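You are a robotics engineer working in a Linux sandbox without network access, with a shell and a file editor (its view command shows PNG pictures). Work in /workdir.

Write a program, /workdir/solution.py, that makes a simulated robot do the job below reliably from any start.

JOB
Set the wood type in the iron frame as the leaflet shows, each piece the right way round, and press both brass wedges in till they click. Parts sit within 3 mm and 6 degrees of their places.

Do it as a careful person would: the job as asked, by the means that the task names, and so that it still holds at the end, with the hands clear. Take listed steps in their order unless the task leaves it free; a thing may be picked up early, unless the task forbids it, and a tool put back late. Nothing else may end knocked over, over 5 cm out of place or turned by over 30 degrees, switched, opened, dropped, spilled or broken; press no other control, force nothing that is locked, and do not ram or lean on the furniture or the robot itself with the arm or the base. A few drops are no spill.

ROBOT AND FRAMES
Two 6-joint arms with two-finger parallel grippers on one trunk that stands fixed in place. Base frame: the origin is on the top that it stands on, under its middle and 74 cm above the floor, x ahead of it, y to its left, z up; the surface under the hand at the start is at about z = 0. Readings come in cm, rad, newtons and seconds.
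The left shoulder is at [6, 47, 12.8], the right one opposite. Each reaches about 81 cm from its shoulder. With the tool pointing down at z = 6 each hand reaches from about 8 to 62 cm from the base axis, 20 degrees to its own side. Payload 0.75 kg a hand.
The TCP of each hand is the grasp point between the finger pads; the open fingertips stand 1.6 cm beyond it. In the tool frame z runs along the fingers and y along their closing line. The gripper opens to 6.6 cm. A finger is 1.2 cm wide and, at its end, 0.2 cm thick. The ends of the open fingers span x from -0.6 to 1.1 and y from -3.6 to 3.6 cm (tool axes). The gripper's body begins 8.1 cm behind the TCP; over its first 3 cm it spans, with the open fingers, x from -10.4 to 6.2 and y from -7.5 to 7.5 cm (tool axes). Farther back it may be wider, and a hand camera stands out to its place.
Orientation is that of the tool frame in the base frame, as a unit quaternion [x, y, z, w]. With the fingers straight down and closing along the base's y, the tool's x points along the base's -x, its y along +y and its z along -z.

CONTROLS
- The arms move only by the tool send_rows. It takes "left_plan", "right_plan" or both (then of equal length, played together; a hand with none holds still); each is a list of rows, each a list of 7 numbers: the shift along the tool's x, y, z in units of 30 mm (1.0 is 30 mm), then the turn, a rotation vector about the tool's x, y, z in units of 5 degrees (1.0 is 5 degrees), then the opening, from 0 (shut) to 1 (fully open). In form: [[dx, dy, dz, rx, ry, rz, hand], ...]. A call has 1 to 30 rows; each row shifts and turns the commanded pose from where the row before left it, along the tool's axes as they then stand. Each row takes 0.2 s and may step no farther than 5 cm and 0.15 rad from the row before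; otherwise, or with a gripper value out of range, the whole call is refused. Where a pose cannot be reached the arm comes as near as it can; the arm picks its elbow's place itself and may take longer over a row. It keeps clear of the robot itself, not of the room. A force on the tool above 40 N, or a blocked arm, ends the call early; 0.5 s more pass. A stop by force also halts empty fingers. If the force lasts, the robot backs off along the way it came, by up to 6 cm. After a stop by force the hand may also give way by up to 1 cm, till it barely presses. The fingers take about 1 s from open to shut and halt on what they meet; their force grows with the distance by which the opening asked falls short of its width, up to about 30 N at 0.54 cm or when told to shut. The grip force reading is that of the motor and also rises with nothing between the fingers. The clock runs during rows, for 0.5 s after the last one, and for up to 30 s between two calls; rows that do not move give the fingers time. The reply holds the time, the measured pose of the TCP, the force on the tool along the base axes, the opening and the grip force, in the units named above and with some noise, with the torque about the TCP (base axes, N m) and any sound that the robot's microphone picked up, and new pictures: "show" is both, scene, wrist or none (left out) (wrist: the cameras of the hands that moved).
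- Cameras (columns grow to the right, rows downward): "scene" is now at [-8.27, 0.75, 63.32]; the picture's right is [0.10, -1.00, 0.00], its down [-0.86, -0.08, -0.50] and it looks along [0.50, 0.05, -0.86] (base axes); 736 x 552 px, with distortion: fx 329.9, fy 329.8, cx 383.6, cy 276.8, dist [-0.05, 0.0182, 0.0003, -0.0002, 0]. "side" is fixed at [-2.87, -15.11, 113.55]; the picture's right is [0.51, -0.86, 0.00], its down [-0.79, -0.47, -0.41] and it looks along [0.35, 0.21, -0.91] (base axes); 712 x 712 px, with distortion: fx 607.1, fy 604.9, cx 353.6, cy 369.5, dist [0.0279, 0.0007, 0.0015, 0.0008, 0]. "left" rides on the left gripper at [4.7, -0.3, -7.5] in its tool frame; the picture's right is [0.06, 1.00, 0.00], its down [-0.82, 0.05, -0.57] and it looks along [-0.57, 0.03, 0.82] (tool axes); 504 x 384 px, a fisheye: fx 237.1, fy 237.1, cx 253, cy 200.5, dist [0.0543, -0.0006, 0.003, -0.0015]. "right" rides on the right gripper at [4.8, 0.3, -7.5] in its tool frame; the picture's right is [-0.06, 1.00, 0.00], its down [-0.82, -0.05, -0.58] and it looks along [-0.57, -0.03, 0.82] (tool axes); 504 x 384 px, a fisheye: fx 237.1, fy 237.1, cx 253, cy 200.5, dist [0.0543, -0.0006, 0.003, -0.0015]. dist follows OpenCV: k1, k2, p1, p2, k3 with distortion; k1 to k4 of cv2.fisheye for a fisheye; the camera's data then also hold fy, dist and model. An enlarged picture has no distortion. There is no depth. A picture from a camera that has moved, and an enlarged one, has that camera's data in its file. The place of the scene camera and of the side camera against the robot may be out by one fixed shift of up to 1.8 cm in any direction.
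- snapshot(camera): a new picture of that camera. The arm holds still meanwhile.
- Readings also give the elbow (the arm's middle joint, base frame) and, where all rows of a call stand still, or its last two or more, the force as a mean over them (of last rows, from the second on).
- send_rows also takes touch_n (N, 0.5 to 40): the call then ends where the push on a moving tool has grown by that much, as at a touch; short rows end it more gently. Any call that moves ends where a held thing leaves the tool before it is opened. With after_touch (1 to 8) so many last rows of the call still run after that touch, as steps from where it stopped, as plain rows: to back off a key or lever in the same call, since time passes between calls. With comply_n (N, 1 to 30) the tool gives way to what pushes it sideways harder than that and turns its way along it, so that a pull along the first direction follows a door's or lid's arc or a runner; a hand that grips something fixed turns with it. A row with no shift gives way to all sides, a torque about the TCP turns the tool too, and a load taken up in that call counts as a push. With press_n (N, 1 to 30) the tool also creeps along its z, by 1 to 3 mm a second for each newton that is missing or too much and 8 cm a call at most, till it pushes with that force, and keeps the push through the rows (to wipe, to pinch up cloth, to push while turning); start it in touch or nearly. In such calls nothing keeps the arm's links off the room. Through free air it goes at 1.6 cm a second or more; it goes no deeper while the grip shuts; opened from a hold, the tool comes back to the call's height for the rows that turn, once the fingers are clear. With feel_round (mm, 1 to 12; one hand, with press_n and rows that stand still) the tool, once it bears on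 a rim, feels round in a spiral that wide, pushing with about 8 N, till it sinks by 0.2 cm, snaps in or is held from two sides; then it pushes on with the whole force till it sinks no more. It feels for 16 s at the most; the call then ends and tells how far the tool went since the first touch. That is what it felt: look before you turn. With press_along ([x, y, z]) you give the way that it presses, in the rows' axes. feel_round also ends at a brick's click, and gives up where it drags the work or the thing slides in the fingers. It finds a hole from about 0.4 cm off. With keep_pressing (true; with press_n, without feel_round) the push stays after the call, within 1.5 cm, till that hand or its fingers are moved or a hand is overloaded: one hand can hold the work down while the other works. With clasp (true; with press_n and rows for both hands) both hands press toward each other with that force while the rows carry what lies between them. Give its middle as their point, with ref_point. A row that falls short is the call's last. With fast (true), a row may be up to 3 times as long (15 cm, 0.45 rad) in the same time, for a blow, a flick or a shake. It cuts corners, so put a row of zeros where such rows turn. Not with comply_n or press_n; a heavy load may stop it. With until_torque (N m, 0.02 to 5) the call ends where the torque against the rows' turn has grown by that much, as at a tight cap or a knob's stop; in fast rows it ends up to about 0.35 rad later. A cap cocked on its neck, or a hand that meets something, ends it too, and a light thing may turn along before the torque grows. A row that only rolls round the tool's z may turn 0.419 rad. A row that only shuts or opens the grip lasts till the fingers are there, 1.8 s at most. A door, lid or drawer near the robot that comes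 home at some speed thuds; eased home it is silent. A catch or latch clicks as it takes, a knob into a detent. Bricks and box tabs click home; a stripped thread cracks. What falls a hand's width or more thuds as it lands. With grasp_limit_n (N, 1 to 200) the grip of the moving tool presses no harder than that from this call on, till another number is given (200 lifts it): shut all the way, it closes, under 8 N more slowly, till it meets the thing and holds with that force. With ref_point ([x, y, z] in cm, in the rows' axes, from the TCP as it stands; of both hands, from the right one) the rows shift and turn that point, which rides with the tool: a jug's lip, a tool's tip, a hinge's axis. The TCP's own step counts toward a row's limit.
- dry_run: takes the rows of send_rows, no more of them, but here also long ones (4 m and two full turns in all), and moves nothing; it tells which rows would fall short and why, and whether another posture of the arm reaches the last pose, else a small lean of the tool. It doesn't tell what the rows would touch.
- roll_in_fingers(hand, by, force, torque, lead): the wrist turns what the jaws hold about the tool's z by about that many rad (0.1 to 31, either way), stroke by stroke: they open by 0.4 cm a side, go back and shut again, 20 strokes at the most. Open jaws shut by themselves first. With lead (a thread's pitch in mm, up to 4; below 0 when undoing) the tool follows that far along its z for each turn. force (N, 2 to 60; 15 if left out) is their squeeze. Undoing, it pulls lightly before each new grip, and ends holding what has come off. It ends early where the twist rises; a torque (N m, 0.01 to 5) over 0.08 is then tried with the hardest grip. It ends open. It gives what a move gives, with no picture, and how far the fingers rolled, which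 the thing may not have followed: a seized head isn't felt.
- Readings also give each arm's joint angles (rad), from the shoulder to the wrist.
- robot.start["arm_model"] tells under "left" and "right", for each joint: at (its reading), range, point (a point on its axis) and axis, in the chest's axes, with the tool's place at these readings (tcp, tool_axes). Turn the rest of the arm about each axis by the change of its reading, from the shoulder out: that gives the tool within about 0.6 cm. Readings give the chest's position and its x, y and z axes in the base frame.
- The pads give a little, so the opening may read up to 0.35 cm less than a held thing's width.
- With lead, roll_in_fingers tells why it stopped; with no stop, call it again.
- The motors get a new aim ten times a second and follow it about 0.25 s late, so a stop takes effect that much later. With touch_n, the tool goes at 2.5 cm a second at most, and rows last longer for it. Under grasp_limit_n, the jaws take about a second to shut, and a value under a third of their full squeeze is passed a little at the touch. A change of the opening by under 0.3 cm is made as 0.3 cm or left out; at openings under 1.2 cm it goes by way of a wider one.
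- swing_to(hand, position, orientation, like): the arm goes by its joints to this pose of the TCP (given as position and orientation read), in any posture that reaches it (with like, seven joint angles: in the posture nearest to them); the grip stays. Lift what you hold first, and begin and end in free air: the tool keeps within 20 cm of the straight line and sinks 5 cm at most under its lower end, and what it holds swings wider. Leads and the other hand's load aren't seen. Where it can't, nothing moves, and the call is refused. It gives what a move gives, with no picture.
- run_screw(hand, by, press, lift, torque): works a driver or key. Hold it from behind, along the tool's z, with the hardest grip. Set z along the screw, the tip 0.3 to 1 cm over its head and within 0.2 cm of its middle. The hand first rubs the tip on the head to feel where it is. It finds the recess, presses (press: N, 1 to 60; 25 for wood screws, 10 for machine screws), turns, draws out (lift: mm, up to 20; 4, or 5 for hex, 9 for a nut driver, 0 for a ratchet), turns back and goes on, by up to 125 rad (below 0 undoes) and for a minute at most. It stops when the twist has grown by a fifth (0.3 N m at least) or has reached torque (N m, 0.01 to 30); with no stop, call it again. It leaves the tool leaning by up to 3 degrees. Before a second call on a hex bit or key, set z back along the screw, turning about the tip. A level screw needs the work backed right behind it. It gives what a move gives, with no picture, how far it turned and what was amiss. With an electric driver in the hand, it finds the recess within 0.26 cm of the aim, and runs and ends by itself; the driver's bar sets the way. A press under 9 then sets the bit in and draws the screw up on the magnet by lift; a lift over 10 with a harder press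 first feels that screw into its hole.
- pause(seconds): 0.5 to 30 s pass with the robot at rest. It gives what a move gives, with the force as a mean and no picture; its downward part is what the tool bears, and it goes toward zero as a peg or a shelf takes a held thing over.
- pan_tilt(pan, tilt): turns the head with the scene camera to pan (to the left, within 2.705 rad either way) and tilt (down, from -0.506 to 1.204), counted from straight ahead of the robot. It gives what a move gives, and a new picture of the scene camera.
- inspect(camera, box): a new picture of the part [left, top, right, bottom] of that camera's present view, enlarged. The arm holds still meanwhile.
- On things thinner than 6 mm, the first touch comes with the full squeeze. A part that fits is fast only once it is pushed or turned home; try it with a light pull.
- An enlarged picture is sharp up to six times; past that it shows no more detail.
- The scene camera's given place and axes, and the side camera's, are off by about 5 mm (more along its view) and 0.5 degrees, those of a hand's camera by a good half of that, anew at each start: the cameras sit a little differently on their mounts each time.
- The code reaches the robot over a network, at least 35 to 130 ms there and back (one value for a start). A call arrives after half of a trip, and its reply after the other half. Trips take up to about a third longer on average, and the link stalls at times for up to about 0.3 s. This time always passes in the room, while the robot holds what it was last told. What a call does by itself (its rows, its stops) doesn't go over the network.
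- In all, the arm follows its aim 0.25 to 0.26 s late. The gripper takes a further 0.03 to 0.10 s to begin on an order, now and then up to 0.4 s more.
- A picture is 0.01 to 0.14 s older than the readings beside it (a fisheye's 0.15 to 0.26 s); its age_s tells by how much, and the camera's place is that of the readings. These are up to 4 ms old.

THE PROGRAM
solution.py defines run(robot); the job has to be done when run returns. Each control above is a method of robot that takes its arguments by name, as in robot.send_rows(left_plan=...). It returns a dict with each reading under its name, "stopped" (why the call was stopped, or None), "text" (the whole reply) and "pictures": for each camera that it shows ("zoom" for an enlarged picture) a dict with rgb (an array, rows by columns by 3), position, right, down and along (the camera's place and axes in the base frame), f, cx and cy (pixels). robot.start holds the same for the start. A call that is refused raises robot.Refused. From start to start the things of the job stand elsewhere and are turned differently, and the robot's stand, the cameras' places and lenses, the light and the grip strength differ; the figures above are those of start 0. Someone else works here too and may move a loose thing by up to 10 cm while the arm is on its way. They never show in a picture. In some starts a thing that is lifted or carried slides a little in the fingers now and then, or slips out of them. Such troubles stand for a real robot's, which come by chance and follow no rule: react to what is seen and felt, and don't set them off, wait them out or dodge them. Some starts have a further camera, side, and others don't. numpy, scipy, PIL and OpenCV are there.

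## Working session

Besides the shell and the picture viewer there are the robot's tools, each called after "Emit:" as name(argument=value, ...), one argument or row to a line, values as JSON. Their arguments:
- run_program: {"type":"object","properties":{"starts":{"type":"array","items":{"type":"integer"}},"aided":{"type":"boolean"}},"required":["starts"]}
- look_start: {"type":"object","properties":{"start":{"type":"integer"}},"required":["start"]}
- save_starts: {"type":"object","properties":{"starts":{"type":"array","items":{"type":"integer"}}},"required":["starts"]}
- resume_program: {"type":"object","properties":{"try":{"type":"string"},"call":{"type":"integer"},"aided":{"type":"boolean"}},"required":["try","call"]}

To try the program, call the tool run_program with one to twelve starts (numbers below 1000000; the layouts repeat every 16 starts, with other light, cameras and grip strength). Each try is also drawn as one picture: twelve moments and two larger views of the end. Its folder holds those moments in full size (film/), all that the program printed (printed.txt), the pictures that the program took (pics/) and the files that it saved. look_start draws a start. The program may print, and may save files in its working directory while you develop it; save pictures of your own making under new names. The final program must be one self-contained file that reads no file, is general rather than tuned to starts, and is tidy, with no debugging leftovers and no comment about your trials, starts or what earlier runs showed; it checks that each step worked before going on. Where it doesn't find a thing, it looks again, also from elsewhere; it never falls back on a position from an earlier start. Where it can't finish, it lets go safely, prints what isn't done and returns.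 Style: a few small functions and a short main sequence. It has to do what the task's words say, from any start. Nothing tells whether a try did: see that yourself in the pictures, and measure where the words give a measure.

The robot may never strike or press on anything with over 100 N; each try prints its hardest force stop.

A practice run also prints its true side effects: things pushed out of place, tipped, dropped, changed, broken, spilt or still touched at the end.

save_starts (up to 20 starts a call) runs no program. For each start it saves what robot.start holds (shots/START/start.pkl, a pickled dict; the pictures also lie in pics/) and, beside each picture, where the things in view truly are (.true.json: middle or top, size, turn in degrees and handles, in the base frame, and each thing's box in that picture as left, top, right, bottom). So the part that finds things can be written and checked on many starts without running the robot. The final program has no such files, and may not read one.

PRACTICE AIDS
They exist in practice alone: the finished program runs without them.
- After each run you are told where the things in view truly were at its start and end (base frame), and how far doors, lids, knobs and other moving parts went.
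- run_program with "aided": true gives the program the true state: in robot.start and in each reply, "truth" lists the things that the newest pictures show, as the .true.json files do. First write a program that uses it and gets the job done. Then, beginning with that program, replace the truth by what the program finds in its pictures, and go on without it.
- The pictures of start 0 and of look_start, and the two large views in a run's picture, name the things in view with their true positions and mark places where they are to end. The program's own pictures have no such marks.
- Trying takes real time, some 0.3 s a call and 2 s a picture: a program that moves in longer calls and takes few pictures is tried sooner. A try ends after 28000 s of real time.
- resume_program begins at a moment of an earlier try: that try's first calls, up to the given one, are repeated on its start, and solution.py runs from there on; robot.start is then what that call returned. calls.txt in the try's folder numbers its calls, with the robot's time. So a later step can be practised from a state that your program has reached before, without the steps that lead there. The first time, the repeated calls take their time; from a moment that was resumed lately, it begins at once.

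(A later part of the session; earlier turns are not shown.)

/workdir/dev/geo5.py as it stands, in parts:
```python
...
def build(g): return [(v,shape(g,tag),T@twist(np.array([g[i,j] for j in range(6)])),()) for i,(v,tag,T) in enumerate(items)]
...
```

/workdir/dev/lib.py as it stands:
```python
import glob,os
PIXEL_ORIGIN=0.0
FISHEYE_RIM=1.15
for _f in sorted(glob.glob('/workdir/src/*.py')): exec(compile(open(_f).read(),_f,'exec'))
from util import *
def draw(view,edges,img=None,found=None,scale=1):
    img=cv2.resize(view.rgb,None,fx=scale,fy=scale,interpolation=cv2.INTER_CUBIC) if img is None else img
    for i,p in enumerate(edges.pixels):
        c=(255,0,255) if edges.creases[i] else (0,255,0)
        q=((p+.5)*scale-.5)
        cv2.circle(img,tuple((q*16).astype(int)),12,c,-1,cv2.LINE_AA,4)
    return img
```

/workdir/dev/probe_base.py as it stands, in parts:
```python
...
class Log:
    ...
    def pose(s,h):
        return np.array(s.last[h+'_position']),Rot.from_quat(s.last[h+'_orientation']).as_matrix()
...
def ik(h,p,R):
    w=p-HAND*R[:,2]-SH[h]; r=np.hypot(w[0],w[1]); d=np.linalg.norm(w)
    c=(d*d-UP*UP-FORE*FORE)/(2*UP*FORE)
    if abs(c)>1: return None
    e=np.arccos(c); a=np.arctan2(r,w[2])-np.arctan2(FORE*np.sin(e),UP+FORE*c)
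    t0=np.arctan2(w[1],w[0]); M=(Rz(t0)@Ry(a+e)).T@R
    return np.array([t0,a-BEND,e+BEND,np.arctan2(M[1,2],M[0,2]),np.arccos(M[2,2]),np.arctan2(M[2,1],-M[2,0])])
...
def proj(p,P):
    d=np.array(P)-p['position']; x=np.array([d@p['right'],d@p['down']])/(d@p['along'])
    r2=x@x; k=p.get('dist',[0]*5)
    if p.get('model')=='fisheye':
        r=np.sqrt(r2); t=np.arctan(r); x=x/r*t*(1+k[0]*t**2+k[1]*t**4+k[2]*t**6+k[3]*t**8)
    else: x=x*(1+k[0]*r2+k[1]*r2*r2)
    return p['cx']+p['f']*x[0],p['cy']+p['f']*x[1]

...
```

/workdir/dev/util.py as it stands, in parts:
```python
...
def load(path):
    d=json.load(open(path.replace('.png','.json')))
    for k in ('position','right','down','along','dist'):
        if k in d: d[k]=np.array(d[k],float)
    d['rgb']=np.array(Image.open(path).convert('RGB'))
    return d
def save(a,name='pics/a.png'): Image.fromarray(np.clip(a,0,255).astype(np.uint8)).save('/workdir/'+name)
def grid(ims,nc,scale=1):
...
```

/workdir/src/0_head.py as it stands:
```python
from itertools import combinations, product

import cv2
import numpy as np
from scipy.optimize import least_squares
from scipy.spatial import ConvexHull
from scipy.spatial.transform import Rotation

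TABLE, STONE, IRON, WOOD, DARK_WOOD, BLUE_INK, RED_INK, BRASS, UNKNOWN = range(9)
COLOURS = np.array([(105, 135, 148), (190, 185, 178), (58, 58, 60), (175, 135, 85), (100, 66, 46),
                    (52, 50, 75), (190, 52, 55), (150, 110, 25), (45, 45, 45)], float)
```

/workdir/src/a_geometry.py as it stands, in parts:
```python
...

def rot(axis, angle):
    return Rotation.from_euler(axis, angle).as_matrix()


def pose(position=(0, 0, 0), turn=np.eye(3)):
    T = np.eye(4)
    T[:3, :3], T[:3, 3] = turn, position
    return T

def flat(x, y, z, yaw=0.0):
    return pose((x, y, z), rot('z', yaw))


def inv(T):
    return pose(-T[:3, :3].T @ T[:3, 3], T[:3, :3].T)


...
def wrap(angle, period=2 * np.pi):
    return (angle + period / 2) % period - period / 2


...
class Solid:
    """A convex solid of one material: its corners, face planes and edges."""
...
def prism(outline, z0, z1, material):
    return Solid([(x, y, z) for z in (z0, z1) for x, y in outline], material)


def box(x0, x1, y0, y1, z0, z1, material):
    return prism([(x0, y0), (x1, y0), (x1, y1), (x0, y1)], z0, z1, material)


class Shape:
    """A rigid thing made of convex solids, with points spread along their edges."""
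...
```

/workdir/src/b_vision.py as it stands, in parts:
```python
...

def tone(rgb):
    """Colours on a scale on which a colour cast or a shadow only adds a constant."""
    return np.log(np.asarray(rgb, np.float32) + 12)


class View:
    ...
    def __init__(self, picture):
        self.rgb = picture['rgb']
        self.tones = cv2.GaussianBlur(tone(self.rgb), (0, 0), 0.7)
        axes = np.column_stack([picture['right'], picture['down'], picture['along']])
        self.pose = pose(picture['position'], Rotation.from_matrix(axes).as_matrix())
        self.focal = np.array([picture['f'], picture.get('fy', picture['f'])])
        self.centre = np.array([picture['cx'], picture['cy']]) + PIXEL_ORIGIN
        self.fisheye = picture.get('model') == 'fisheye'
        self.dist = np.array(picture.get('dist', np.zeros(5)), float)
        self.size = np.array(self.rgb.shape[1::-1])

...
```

View /workdir/start0/pics/000_scene.png

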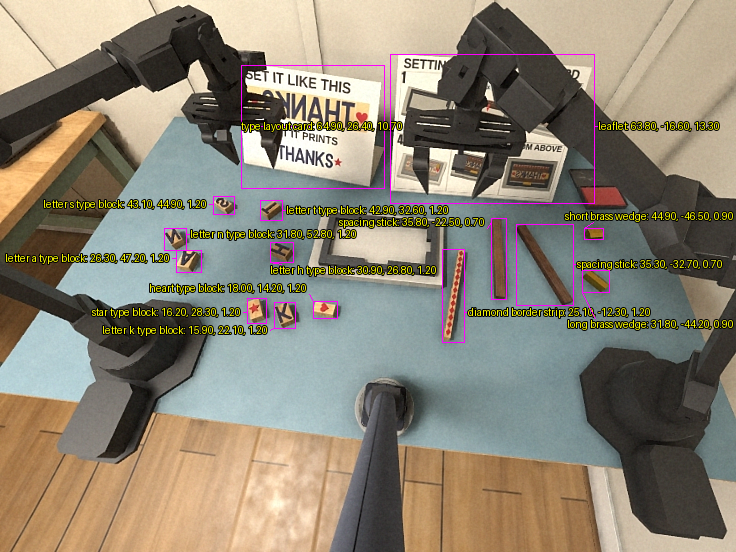

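```bash
cd /workdir; ls pics dev runs; ls runs/004_start0/pics | head -60; cat runs/004_start0/calls.txt | head -70; cat shots/3/pics/000_scene.true.json | head -c 2500
```

```text
dev:
arm1.pkl
arm1.py
arm2.pkl
arm2.py
bundle.py
fing1.py
fing2.py
geo1.py
geo2.pkl
geo2.py
geo3.py
geo4.py
geo5.py
lay.py
lib.py
probe_base.py
util.py

pics:
a.png
b.png
m0.png
m1.png
m2.png
m3.png

runs:
002_start0
003_start0
004_start0
005_start0
005_start16
006_start0
000_left.json
000_left.png
000_right.json
000_right.png
000_scene.json
000_scene.png
000_side.json
000_side.png
004_scene.json
004_scene.png
005_side.json
005_side.png
006_zoom.json
006_zoom.png
007_zoom.json
007_zoom.png
008_zoom.json
008_zoom.png
009_zoom.json
009_zoom.png
010_zoom.json
010_zoom.png
011_zoom.json
011_zoom.png
012_zoom.json
012_zoom.png
013_zoom.json
013_zoom.png
014_zoom.json
014_zoom.png
015_zoom.json
015_zoom.png
016_zoom.json
016_zoom.png
017_zoom.json
017_zoom.png
018_zoom.json
018_zoom.png
019_zoom.json
019_zoom.png
020_zoom.json
020_zoom.png
021_zoom.json
021_zoom.png
022_zoom.json
022_zoom.png
023_zoom.json
023_zoom.png
024_zoom.json
024_zoom.png
025_zoom.json
025_zoom.png
026_zoom.json
026_zoom.png
027_zoom.json
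027_zoom.png
028_zoom.json
028_zoom.png
029_zoom.json
029_zoom.png
1 4.0 s send_rows
2 7.1 s send_rows
3 8.2 s pan_tilt
4 8.4 s snapshot
5 8.4 s inspect
6 8.5 s inspect
7 8.5 s inspect
8 8.6 s inspect
9 8.7 s inspect
10 8.7 s inspect
11 8.8 s inspect
12 8.8 s inspect
13 8.9 s inspect
14 9.0 s inspect
15 9.0 s inspect
16 9.1 s inspect
17 9.1 s inspect
18 9.2 s inspect
19 9.2 s inspect
20 9.3 s inspect
21 9.4 s inspect
22 9.4 s inspect
23 9.5 s inspect
24 9.6 s inspect
25 9.6 s inspect
26 9.7 s inspect
27 9.7 s inspect
28 9.8 s inspect
29 9.9 s inspect
30 9.9 s inspect
31 10.0 s inspect
32 10.0 s inspect
33 13.8 s send_rows
34 14.8 s swing_to
35 16.1 s send_rows
36 17.7 s pause
37 19.2 s pause
38 24.8 s pause
39 25.9 s send_rows
40 27.5 s pause
41 29.0 s pause
42 34.6 s pause
43 35.7 s send_rows
44 37.3 s pause
45 38.8 s pause
46 44.3 s pause
47 45.5 s send_rows
48 47.0 s pause
49 48.6 s pause
50 54.1 s pause
51 54.9 s send_rows
52 55.6 s send_rows
53 56.4 s send_rows
54 57.1 s send_rows
55 57.9 s send_rows
56 58.7 s send_rows
57 59.4 s send_rows
58 60.2 s send_rows
59 60.9 s send_rows
60 61.7 s send_rows
61 62.4 s send_rows
62 63.2 s send_rows
63 63.9 s send_rows
64 64.8 s send_rows
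65 65.5 s send_rows
66 66.3 s send_rows
67 67.2 s send_rows
68 67.9 s send_rows
69 68.7 s send_rows
70 69.4 s send_rows
{"time_s": 0.0, "things": [{"name": "star type block", "centre": [18.3, 33.9, 1.2], "size": [2.5, 4.2, 2.3], "yaw": -60.0, "tilt": 0, "foot_top_z": [0.0, 2.3], "box": [104, 295, 138, 327]}, {"name": "letter s type block", "centre": [37.1, 22.2, 1.2], "size": [2.3, 4.2, 2.3], "yaw": 88.0, "tilt": 0, "foot_top_z": [0.0, 2.3], "box": [180, 182, 198, 210]}, {"name": "letter k type block", "centre": [38.6, 33.8, 1.2], "size": [2.8, 4.2, 2.3], "yaw": -112.0, "tilt": 0, "foot_top_z": [0.0, 2.3], "box": [108, 188, 138, 216]}, {"name": "letter n type block", "centre": [25.9, 31.5, 1.2], "size": [2.7, 4.2, 2.3], "yaw": 153.0, "tilt": 0, "foot_top_z": [0.0, 2.3], "box": [117, 252, 154, 277]}, {"name": "letter a type block", "centre": [38.3, 14.6, 1.2], "size": [3.0, 4.2, 2.3], "yaw": -6.0, "tilt": 0, "foot_top_z": [0.0, 2.3], "box": [218, 170, 246, 193]}, {"name": "letter h type block", "centre": [32.2, 27.7, 1.2], "size": [2.6, 4.2, 2.3], "yaw": -152.0, "tilt": 0, "foot_top_z": [0.0, 2.3], "box": [141, 212, 175, 242]}, {"name": "letter t type block", "centre": [39.3, -4.3, 1.2], "size": [2.4, 4.2, 2.3], "yaw": -25.0, "tilt": 0, "foot_top_z": [0.0, 2.3], "box": [323, 146, 350, 168]}, {"name": "heart type block", "centre": [27.4, 20.2, 1.2], "size": [2.2, 4.2, 2.3], "yaw": 8.0, "tilt": 0, "foot_top_z": [0.0, 2.3], "box": [188, 230, 220, 255]}, {"name": "diamond border strip", "centre": [10.7, 1.0, 1.2], "size": [21.4, 1.2, 2.3], "yaw": -91.0, "tilt": 0, "foot_top_z": [0.0, 2.3], "box": [264, 293, 405, 331]}, {"name": "spacing stick", "centre": [5.8, -23.5, 0.7], "size": [21.4, 2.1, 1.4], "yaw": -159.0, "tilt": 0, "foot_top_z": [0.0, 1.4], "box": [449, 252, 550, 371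]}, {"name": "spacing stick", "centre": [29.0, -52.0, 0.7], "size": [21.4, 2.1, 1.4], "yaw": 21.0, "tilt": 0, "foot_top_z": [0.0, 1.4], "box": [558, 115, 653, 204]}, {"name": "long brass wedge", "centre": [29.6, -40.8, 0.9], "size": [5.0, 1.8, 2.2], "yaw": 40.0, "tilt": 90, "foot_top_z": [0.0, 1.8], "box": [531, 151, 564, 177]}, {"name": "short brass wedge", "centre": [29.4, -27.7, 0.9], "size": [1.8, 3.4, 2.2], "yaw": 124.0, "tilt": 90, "foot_top_z": [0.0, 1.8], "box": [466, 166, 490, 189]}, {"name": "type layout card", "centre": [55.3, 19.9, 10.7], "size": [36.0, 16.3, 21.3], "yaw": -100.0, "tilt": 0, "foot_top_z": [0.0, 21.3], "box": [40, -8, 294, 158]}, {"name": "leaflet", "centre": [54.3, -24.2, 13.3], "size": [42.0, 19.3, 26.5], "yaw": -93.0, "tilt": 0, "foot_top_z": [0.0, 26.5], "box": [295, -15, 552,
```

```bash
cd /workdir/dev; python -c "
from util import *
ims=[load(f)['rgb'] for f in sorted(glob.glob('../runs/004_start0/pics/*zoom.png'))]
print([i.shape for i in ims])
save(grid([cv2.resize(i,(380,285)) for i in ims],5))
"
```

```text
[(550, 736, 3), (550, 736, 3), (550, 736, 3), (550, 736, 3), (550, 736, 3), (550, 736, 3), (550, 736, 3), (550, 736, 3), (550, 736, 3), (550, 736, 3), (550, 736, 3), (550, 736, 3), (550, 736, 3), (550, 736, 3), (712, 712, 3), (712, 712, 3), (712, 712, 3), (712, 712, 3), (712, 712, 3), (712, 712, 3), (712, 712, 3), (712, 712, 3), (712, 712, 3), (712, 712, 3), (712, 712, 3), (712, 712, 3), (712, 712, 3), (712, 712, 3)]
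```

View /workdir/pics/a.png

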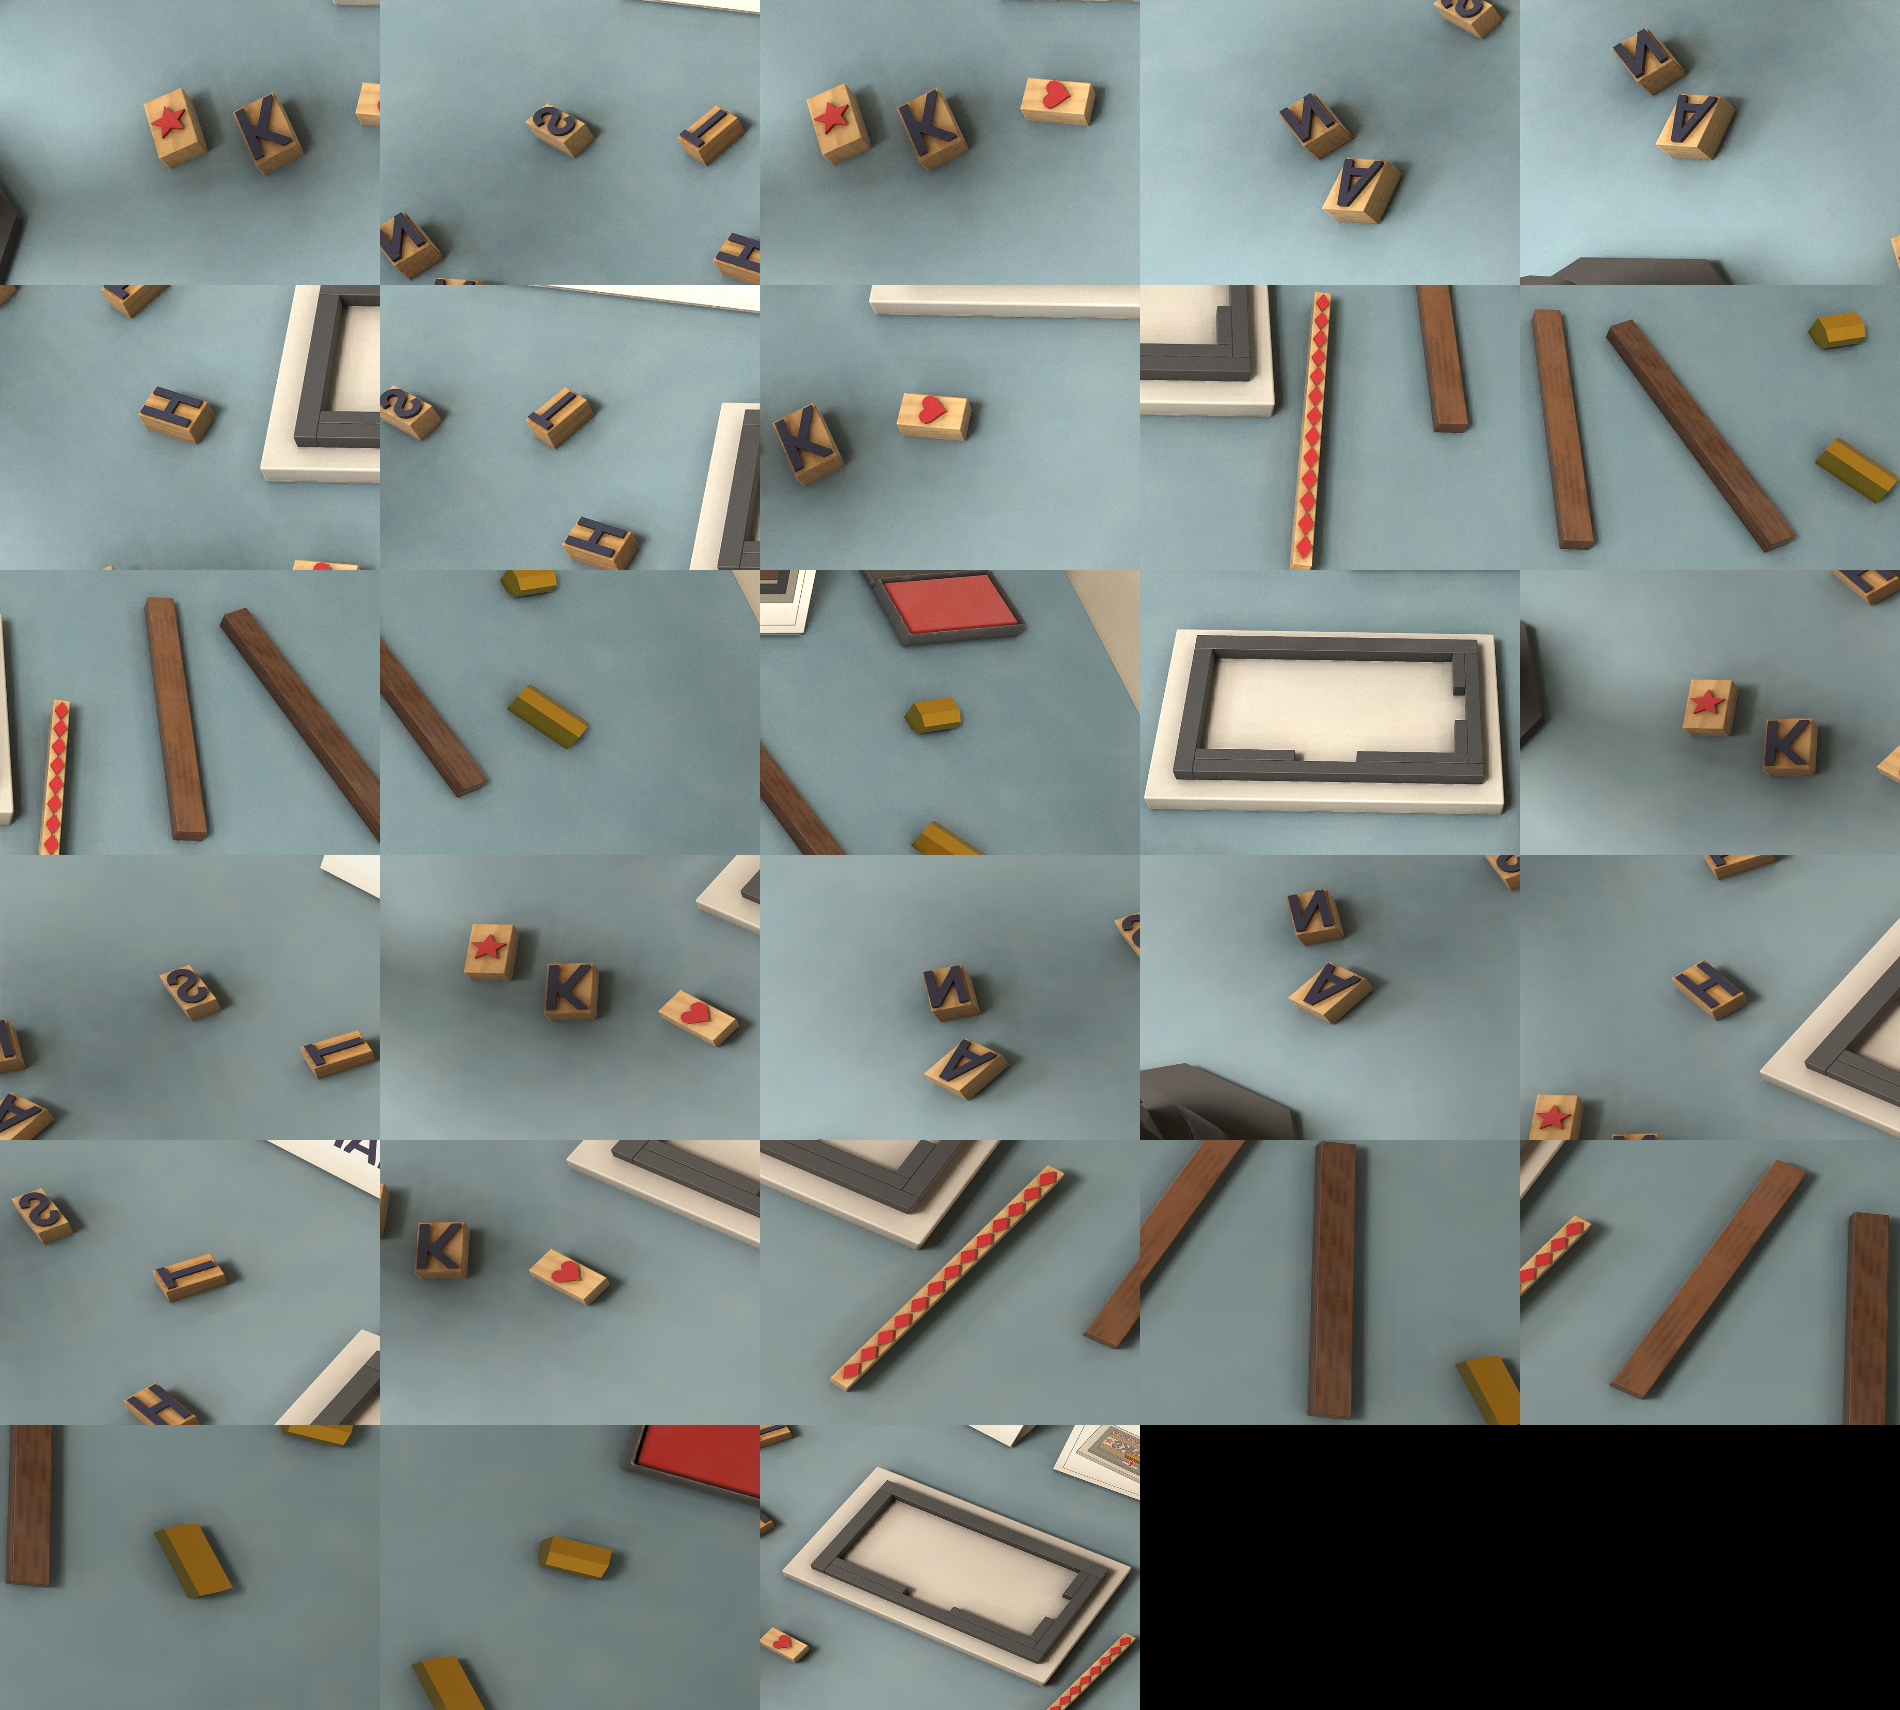

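```bash
cd /workdir/dev; ls ../runs/005_start0/film ../runs/006_start0/film ../runs/006_start0/pics; python -c "
from util import *
import probe_base as pb
from scipy.spatial.transform import Rotation as R
ims=[]
for s in (0,3,5):
  st=pickle.load(open(f'../shots/{s}/start.pkl','rb'))
  for cam in ('scene','side'):
    if cam not in st['pictures']: continue
    p=st['pictures'][cam]; im=p['rgb'].copy()
    im=np.clip(255*(im/255.)**0.6,0,255).astype(np.uint8)
    im=cv2.resize(im,None,fx=3,fy=3,interpolation=cv2.INTER_CUBIC)
    for h in ('left','right'):
        P=np.array(st[h+'_position']);Q=R.from_quat(st[h+'_orientation']).as_matrix()
        c=lambda x,y,z:tuple(int(3*v+1) for v in pb.proj(p,P+Q@[x,y,z]))
        o=im.copy()
        for z in (-8.1,-11.1):
            cv2.polylines(o,[np.array([c(-10.4,-7.5,z),c(6.2,-7.5,z),c(6.2,7.5,z),c(-10.4,7.5,z)])],True,(0,255,0) if z>-9 else (255,0,0),1)
        cv2.circle(o,c(4.7,0,-7.5),4,(255,255,0),-1);cv2.circle(o,c(0,0,0),4,(0,255,255),-1);cv2.circle(o,c(0,0,-20),4,(255,0,255),-1)
        x,y=c(0,0,-10); o=np.pad(o,((400,400),(400,400),(0,0)))
        ims.append(o[y+400-300:y+400+300,x+400-300:x+400+300])
save(grid(ims[:9],3,0.9))
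"
```

```text
../runs/005_start0/film:
00_0s.png
01_14s.png
02_49s.png
03_68s.png
04_86s.png
05_107s.png
06_138s.png
07_168s.png
08_209s.png
09_250s.png
10_312s.png
11_364s.png

../runs/006_start0/film:
00_0s.png
01_0s.png
02_0s.png
03_8s.png
04_8s.png
05_8s.png
06_8s.png
07_8s.png
08_8s.png
09_10s.png
10_10s.png
11_10s.png

../runs/006_start0/pics:
000_left.json
000_left.png
000_right.json
000_right.png
000_scene.json
000_scene.png
000_side.json
000_side.png
006_right.json
006_right.png
007_zoom.json
007_zoom.png
009_right.json
009_right.png
```

View /workdir/pics/a.png

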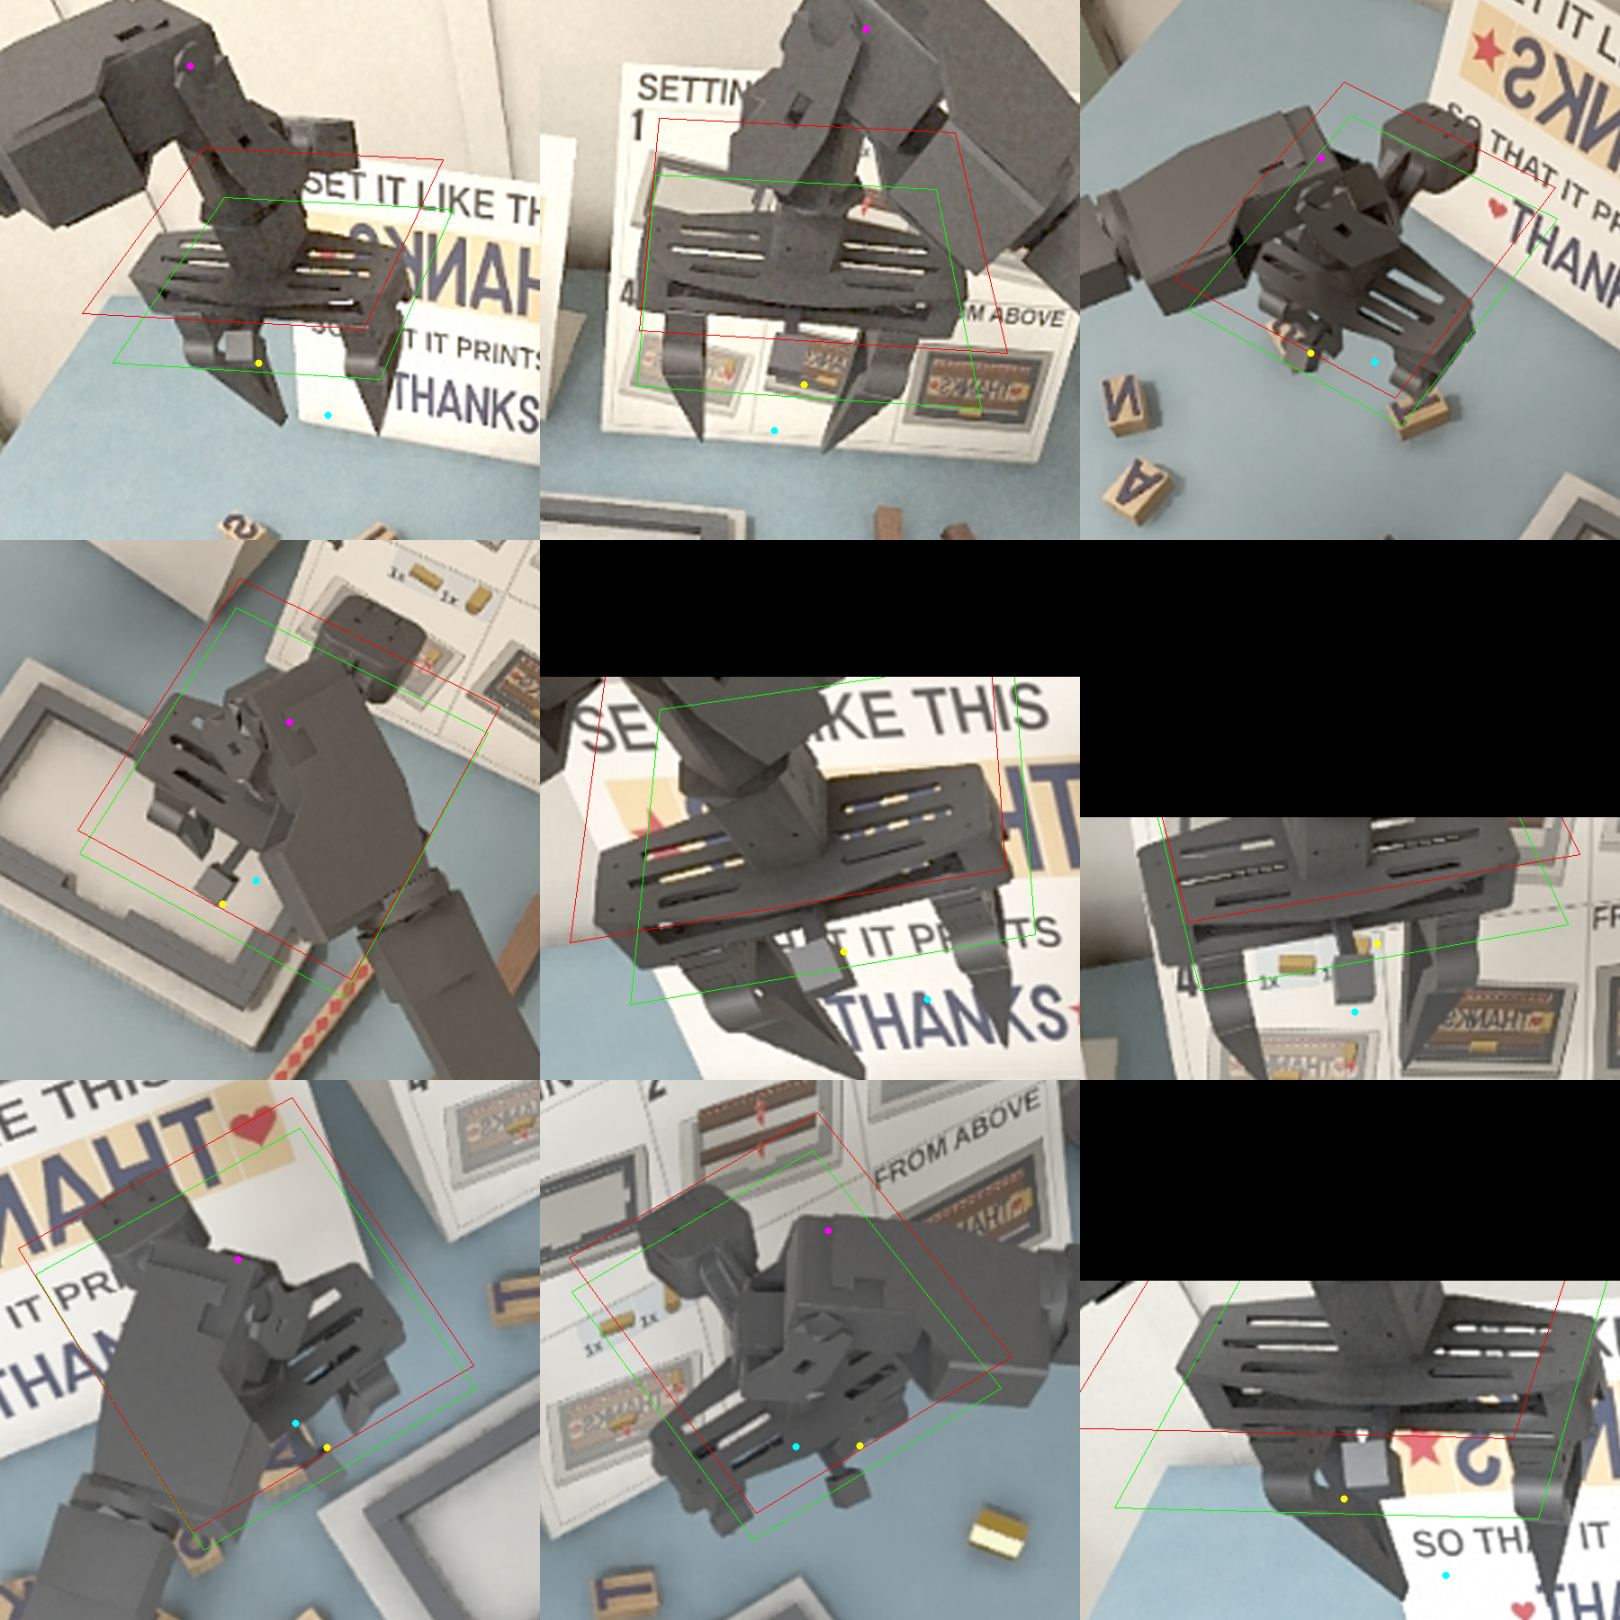

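```bash
cd /workdir
cat > src/c_things.py <<'EOF'
# ---------------------------------------------------------------- the frame, the pieces and the hand

# Frame axes: x to the right, y away from the robot, z up from the stone; the origin is the opening's middle.
HALF_X, HALF_Y, WALL, STONE_TOP, NOTCH = 10.77, 5.265, 1.33, 1.95, 1.03
NEAR_NOTCH, RIGHT_NOTCH = (-2.58, 2.58), (-1.95, 1.56)
BODY, TYPE_HEIGHT = 2.04, 2.3


def frame_shape():
    left, right, near, far = -HALF_X - 1.56, HALF_X + 2.2, -HALF_Y - 2.2, HALF_Y + 1.58
    iron = [(left, right, HALF_Y, far), (left, -HALF_X, near, far),
            (left, right, near, -HALF_Y - NOTCH), (HALF_X + NOTCH, right, near, far),
            (left, NEAR_NOTCH[0], near, -HALF_Y), (NEAR_NOTCH[1], right, near, -HALF_Y),
            (HALF_X, right, near, RIGHT_NOTCH[0]), (HALF_X, right, RIGHT_NOTCH[1], far)]
    stone = box(left - 2.39, right + 1.72, near - 1.78, far + 1.78, -STONE_TOP, 0, STONE)
    return Shape([stone] + [box(*bar, 0, WALL, IRON) for bar in iron], 0.37)


def glyph_outlines():
    """The faces of the type as convex outlines, seen from above with their heads towards +y."""
    def mirrored(outline, sx, sy):
        return [(sx * x, sy * y) for x, y in outline]

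    def polar(radius, degrees):
        return radius * np.sin(np.radians(degrees)), radius * np.cos(np.radians(degrees))

    outer = [(-1, .73), (-.8, 1.42), (-.47, 1.73), (0, 1.85), (.47, 1.73), (.82, 1.4), (1, .8), (.82, .22),
             (.57, -.06), (.13, -.27)]
    inner = [(-.5, .57), (-.33, 1.07), (-.19, 1.2), (0, 1.25), (.2, 1.19), (.35, 1.02), (.41, .78), (.3, .5),
             (.17, .41), (-.13, .27)]
    bow = [outer[i:i + 2] + inner[i:i + 2] for i in range(9)]
    leg = [(-.33, 1.85), (.27, 1.85), (-.82, -1.85), (-1.35, -1.85), (-1.35, -1.55)]
    lobe = [(0, .4), (.1, .57), (.32, .7), (.6, .7), (.85, .55), (.95, .25), (.8, -.1), (0, -.93)]
    return {
        'star': [[(0, 0), polar(.53, a - 36), polar(1.16, a), polar(.53, a + 36)] for a in range(0, 360, 72)],
        'S': bow + [mirrored(part, -1, -1) for part in bow],
        'K': [oblong(.66, 1.25, -1.85, 1.85), [(-1.26, 1.85), (-.6, 1.85), (.66, .37), (.66, -.57), (-1.26, 1.75)],
              [(-.1, .33), (.32, -.19), (-.66, -1.85), (-1.26, -1.85), (-1.26, -1.72)]],
        'N': [oblong(-1.2, -.6, -1.85, 1.85), oblong(.6, 1.2, -1.85, 1.85),
              [(.6, 1.67), (.6, .48), (-.6, -1.67), (-.6, -.48)]],
        'A': [leg, mirrored(leg, -1, 1), oblong(-.7, .7, -1.17, -.58)],
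        'H': [oblong(-1.15, -.56, -1.85, 1.85), oblong(.56, 1.15, -1.85, 1.85), oblong(-.6, .6, -.3, .3)],
        'T': [oblong(-1.05, 1.05, 1.26, 1.85), oblong(-.3, .3, -1.85, 1.3)],
        'heart': [lobe, mirrored(lobe, -1, 1)],
        'diamonds': [[(x - .76, 0), (x, .5), (x + .76, 0), (x, -.5)] for x in np.arange(-6, 7) * 1.605]}


class Piece:
    """A loose part. Its axes start at its middle; `goal` is its place in the frame, `pose` where it now is."""

    def __init__(self, name, kind, solids, x, y, yaw=0.0, symmetric=True):
        self.name, self.kind, self.symmetric = name, kind, symmetric
        corners = np.vstack([solid.corners for solid in solids])
        self.size = np.ptp(corners, axis=0)
        self.shape = Shape([Solid(s.corners - (0, 0, self.size[2] / 2), s.material) for s in solids], 0.131)
        self.goal = flat(x, y, self.size[2] / 2, yaw)
        self.pose, self.placed = None, False


def type_solids(width, length, outlines, ink):
    body = box(-width / 2, width / 2, -length / 2, length / 2, 0, BODY, WOOD)
    return [body] + [prism(outline, BODY, TYPE_HEIGHT, ink) for outline in outlines]


def wedge_solids(length):
    section = [(side * y, z) for side in (-1, 1) for y, z in ((0.4, 0), (0.9, 0.92), (0.9, 2.2))]
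    return [Solid([(x, y, z) for x in (-length / 2, length / 2) for y, z in section], BRASS)]


def leaflet_pieces():
    """All pieces, in the order and at the places that the leaflet gives."""
    glyphs, stick = glyph_outlines(), [box(-10.7, 10.7, -1.05, 1.05, 0, 1.35, DARK_WOOD)]
    pieces = [Piece('diamond strip', 'strip', type_solids(21.4, 1.25, glyphs['diamonds'], RED_INK), 0, 4.62),
              Piece('far stick', 'stick', stick, 0, 2.95), Piece('near stick', 'stick', stick, 0, -3.35)]
    x = -HALF_X
    for name, width in dict(star=2.5, S=2.3, K=2.8, N=2.72, A=3.02, H=2.62, T=2.4, heart=2.22).items():
        solids = type_solids(width, 4.2, glyphs[name], BLUE_INK if len(name) == 1 else RED_INK)
        pieces.append(Piece(name + ' block', 'block', solids, x + 0.01 + width / 2, -0.2, 0, name in ('S', 'N', 'H')))
        x += 0.01 + width
    return pieces + [Piece('long wedge', 'wedge', wedge_solids(5.0), 0, -5.35),
                     Piece('short wedge', 'wedge', wedge_solids(3.4), 10.87, -0.2, np.pi / 2)]


# The hand's axes are the tool's, moved to the middle between the fingertips.
TIP = pose((0.5, 0, 1.6))
FULL_WIDTH = 6.6
FINGERTIP = [(-0.5, 0.5, 0, 0.16, 0), (-1.625, 1.07, 0.3, 1.52, -3)]
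FINGER_COVER = [[(-0.62, 0.62, -0.1, 0.3, 0.05), (-3.6, 2.1, 0.65, 4.0, -8)],
                [(-1, 2.2, 0.85, 4.4, -5), (-3.6, 2.6, 0.65, 9, -8.5)]]
HAND_BOXES = [(-4.3, 3.3, -7.5, 7.5, -14.6, -9.7), (-11.2, -4.3, -3, 3, -16.5, -9.7),
              (3.3, 5.8, -1.4, 1.4, -11, -8.3), (-4, 3, -3.5, 3.5, -24.5, -14.6)]


def finger_pair(sections, width, material):
    """Two solids through sections (x from, x to, out from, out to, z), where `out` counts from the pad."""
    return [Solid([(x, side * (width / 2 + y), z) for x0, x1, y0, y1, z in sections for x, y in oblong(x0, x1, y0, y1)],
                  material) for side in (-1, 1)]


def fingertips(width):
    shape = Shape(finger_pair(FINGERTIP, width, IRON), 0.073)
    shown = shape.points[:, 2] > -2.7
    shape.points, shape.tangents = shape.points[shown], shape.tangents[shown]
    return shape


def finger_cover(width):
    """All that the fingers may hide from the hand's camera."""
    return Shape([solid for sections in FINGER_COVER for solid in finger_pair(sections, width, UNKNOWN)], 5)


@lru_cache(maxsize=None)
def hand_points(width):
    """Points on the fingers and, second, on the rest of the hand, for checking clearances."""
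    low, high = np.array(FINGERTIP)
    sections = [low + (high - low) * t for t in (0, 0.15, 0.3, 0.5, 0.75, 1, 1.5, 2, 2.6)]
    fingers = [(x, side * (width / 2 + y), z) for x0, x1, y0, y1, z in sections
               for x in np.linspace(x0, x1, 3) for y in (y0, y1) for side in (-1, 1)]
    body = [point for x0, x1, y0, y1, z0, z1 in HAND_BOXES
            for point in product(*(np.linspace(a, b, 2 + int((b - a) / 4)) for a, b in ((x0, x1), (y0, y1), (z0, z1))))]
    return np.array(fingers), np.array(body)


FRAME = frame_shape()
EOF
python - <<'EOF'
import re
p='/workdir/src/a_geometry.py'; s=open(p).read()
s=s.replace('''def rot(axis, angle):
    return Rotation.from_euler(axis, angle).as_matrix()
''','''def rot(axis, angle):
    c, s = math.cos(angle), math.sin(angle)
    if axis == 'x':
        return np.array([[1, 0, 0], [0, c, -s], [0, s, c]])
    if axis == 'y':
        return np.array([[c, 0, s], [0, 1, 0], [-s, 0, c]])
    return np.array([[c, -s, 0], [s, c, 0], [0, 0, 1]])
''')
s=s.replace('''def box(x0, x1, y0, y1, z0, z1, material):
    return prism([(x0, y0), (x1, y0), (x1, y1), (x0, y1)], z0, z1, material)
''','''def oblong(x0, x1, y0, y1):
    return [(x0, y0), (x1, y0), (x1, y1), (x0, y1)]


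def box(x0, x1, y0, y1, z0, z1, material):
    return prism(oblong(x0, x1, y0, y1), z0, z1, material)
''')
s=s.replace('''def inv(T):''','''def raised(T, height):
    return pose((0, 0, height)) @ T


def inv(T):''')
open(p,'w').write(s)
p='/workdir/src/0_head.py'; s=open(p).read()
s=s.replace('from itertools','import math\nfrom functools import lru_cache\nfrom itertools')
open(p,'w').write(s)
p='/workdir/src/b_vision.py'; s=open(p).read()
s=s.replace(" + PIXEL_ORIGIN","").replace("def tone(rgb):","FISHEYE_RIM = 1.15\n\n\ndef tone(rgb):")
open(p,'w').write(s)
EOF
cd dev; python - <<'EOF'
from lib import *
import probe_base as pb
from arm2 import levers
np.set_printoptions(linewidth=200,suppress=True,precision=1)
for run in ('005_start0','005_start16'):
  log=pickle.load(open(f'/workdir/runs/{run}/log.pkl','rb'))
  for h in ('left','right'):
    D=[];prev=None
    for i,(n,kw,d) in enumerate(log):
        if n=='snapshot' and kw['camera']==h and isinstance(kw['tag'],dict):
            r=log[i-1][2]; q=pb.ik(h,np.array(r[h+'_position']),Rotation.from_quat(r[h+'_orientation']).as_matrix()); c=kw['tag']['cmd']
            if prev is not None: D.append((q,c,c-prev))
            prev=c
    print(run,h,len(D))
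    for j in range(6):
        S=[(q,c,d) for q,c,d in D if abs(d[j])>0.04]
        def lev(q):
            w=pb.UP*np.sin(q[1]+pb.BEND); f=30*np.sin(q[1]+q[2]); return [0,(w+0.6*f)/40,f/30,0,0,0][j]
        A=np.array([[1,lev(q),np.sign(d[j]),np.sign(d[j])*lev(q)] for q,c,d in S]); y=np.array([wrap(q[j]-c[j])*1000 for q,c,d in S])
        x=np.linalg.lstsq(np.r_[A,0.1*np.eye(4)],np.r_[y,0,0,0,0],rcond=None)[0]
        print('  ',j,len(S),x,'rms %.1f'%np.std(y-A@x),'lever',A[:,1].min().round(2),A[:,1].max().round(2))
EOF
```

```text
005_start0 left 40
   0 31 [-0.4  0.  -2.8  0. ] rms 3.1 lever 0.0 0.0
   1 32 [ 3.7 14.6 -4.8 -7.9] rms 3.1 lever 0.25 0.94
   2 33 [ -8.8  17.7   5.4 -13.3] rms 4.1 lever 0.89 1.0
   3 19 [ 1.4  0.  -3.7  0. ] rms 2.2 lever 0.0 0.0
   4 30 [-0.1  0.  -3.2  0. ] rms 3.0 lever 0.0 0.0
   5 34 [-1.6  0.  -3.2  0. ] rms 4.3 lever 0.0 0.0
005_start0 right 41
   0 30 [ 1.   0.  -2.2  0. ] rms 2.2 lever 0.0 0.0
   1 34 [  1.7  15.9  -0.  -18. ] rms 3.3 lever 0.35 1.15
   2 37 [-19.1  34.1  22.9 -33.3] rms 4.9 lever 0.89 1.0
   3 16 [ 0.2  0.  -3.   0. ] rms 2.5 lever 0.0 0.0
   4 30 [-2.6  0.  -4.2  0. ] rms 3.6 lever 0.0 0.0
   5 36 [-1.2  0.  -3.8  0. ] rms 3.2 lever 0.0 0.0
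005_start16 left 40
   0 31 [-0.6  0.  -2.9  0. ] rms 2.0 lever 0.0 0.0
   1 32 [  2.7  16.6  -3.7 -11.5] rms 2.3 lever 0.25 0.94
   2 33 [ -8.5  18.2  14.1 -23.7] rms 2.3 lever 0.89 1.0
   3 19 [ 0.4  0.  -3.5  0. ] rms 2.5 lever 0.0 0.0
   4 30 [-1.9  0.  -3.3  0. ] rms 3.1 lever 0.0 0.0
   5 34 [-0.6  0.  -4.   0. ] rms 3.8 lever 0.0 0.0
005_start16 right 41
   0 30 [-0.7  0.  -2.8  0. ] rms 1.5 lever 0.0 0.0
   1 34 [ -0.1  21.7  -4.  -12.9] rms 2.6 lever 0.35 1.15
   2 37 [  2.9   5.8  10.6 -20.6] rms 3.2 lever 0.89 1.0
   3 16 [ 1.5  0.  -4.5  0. ] rms 2.7 lever 0.0 0.0
   4 30 [ 1.2  0.  -4.3  0. ] rms 3.1 lever 0.0 0.0
   5 36 [-0.   0.  -3.6  0. ] rms 3.5 lever 0.0 0.0
```

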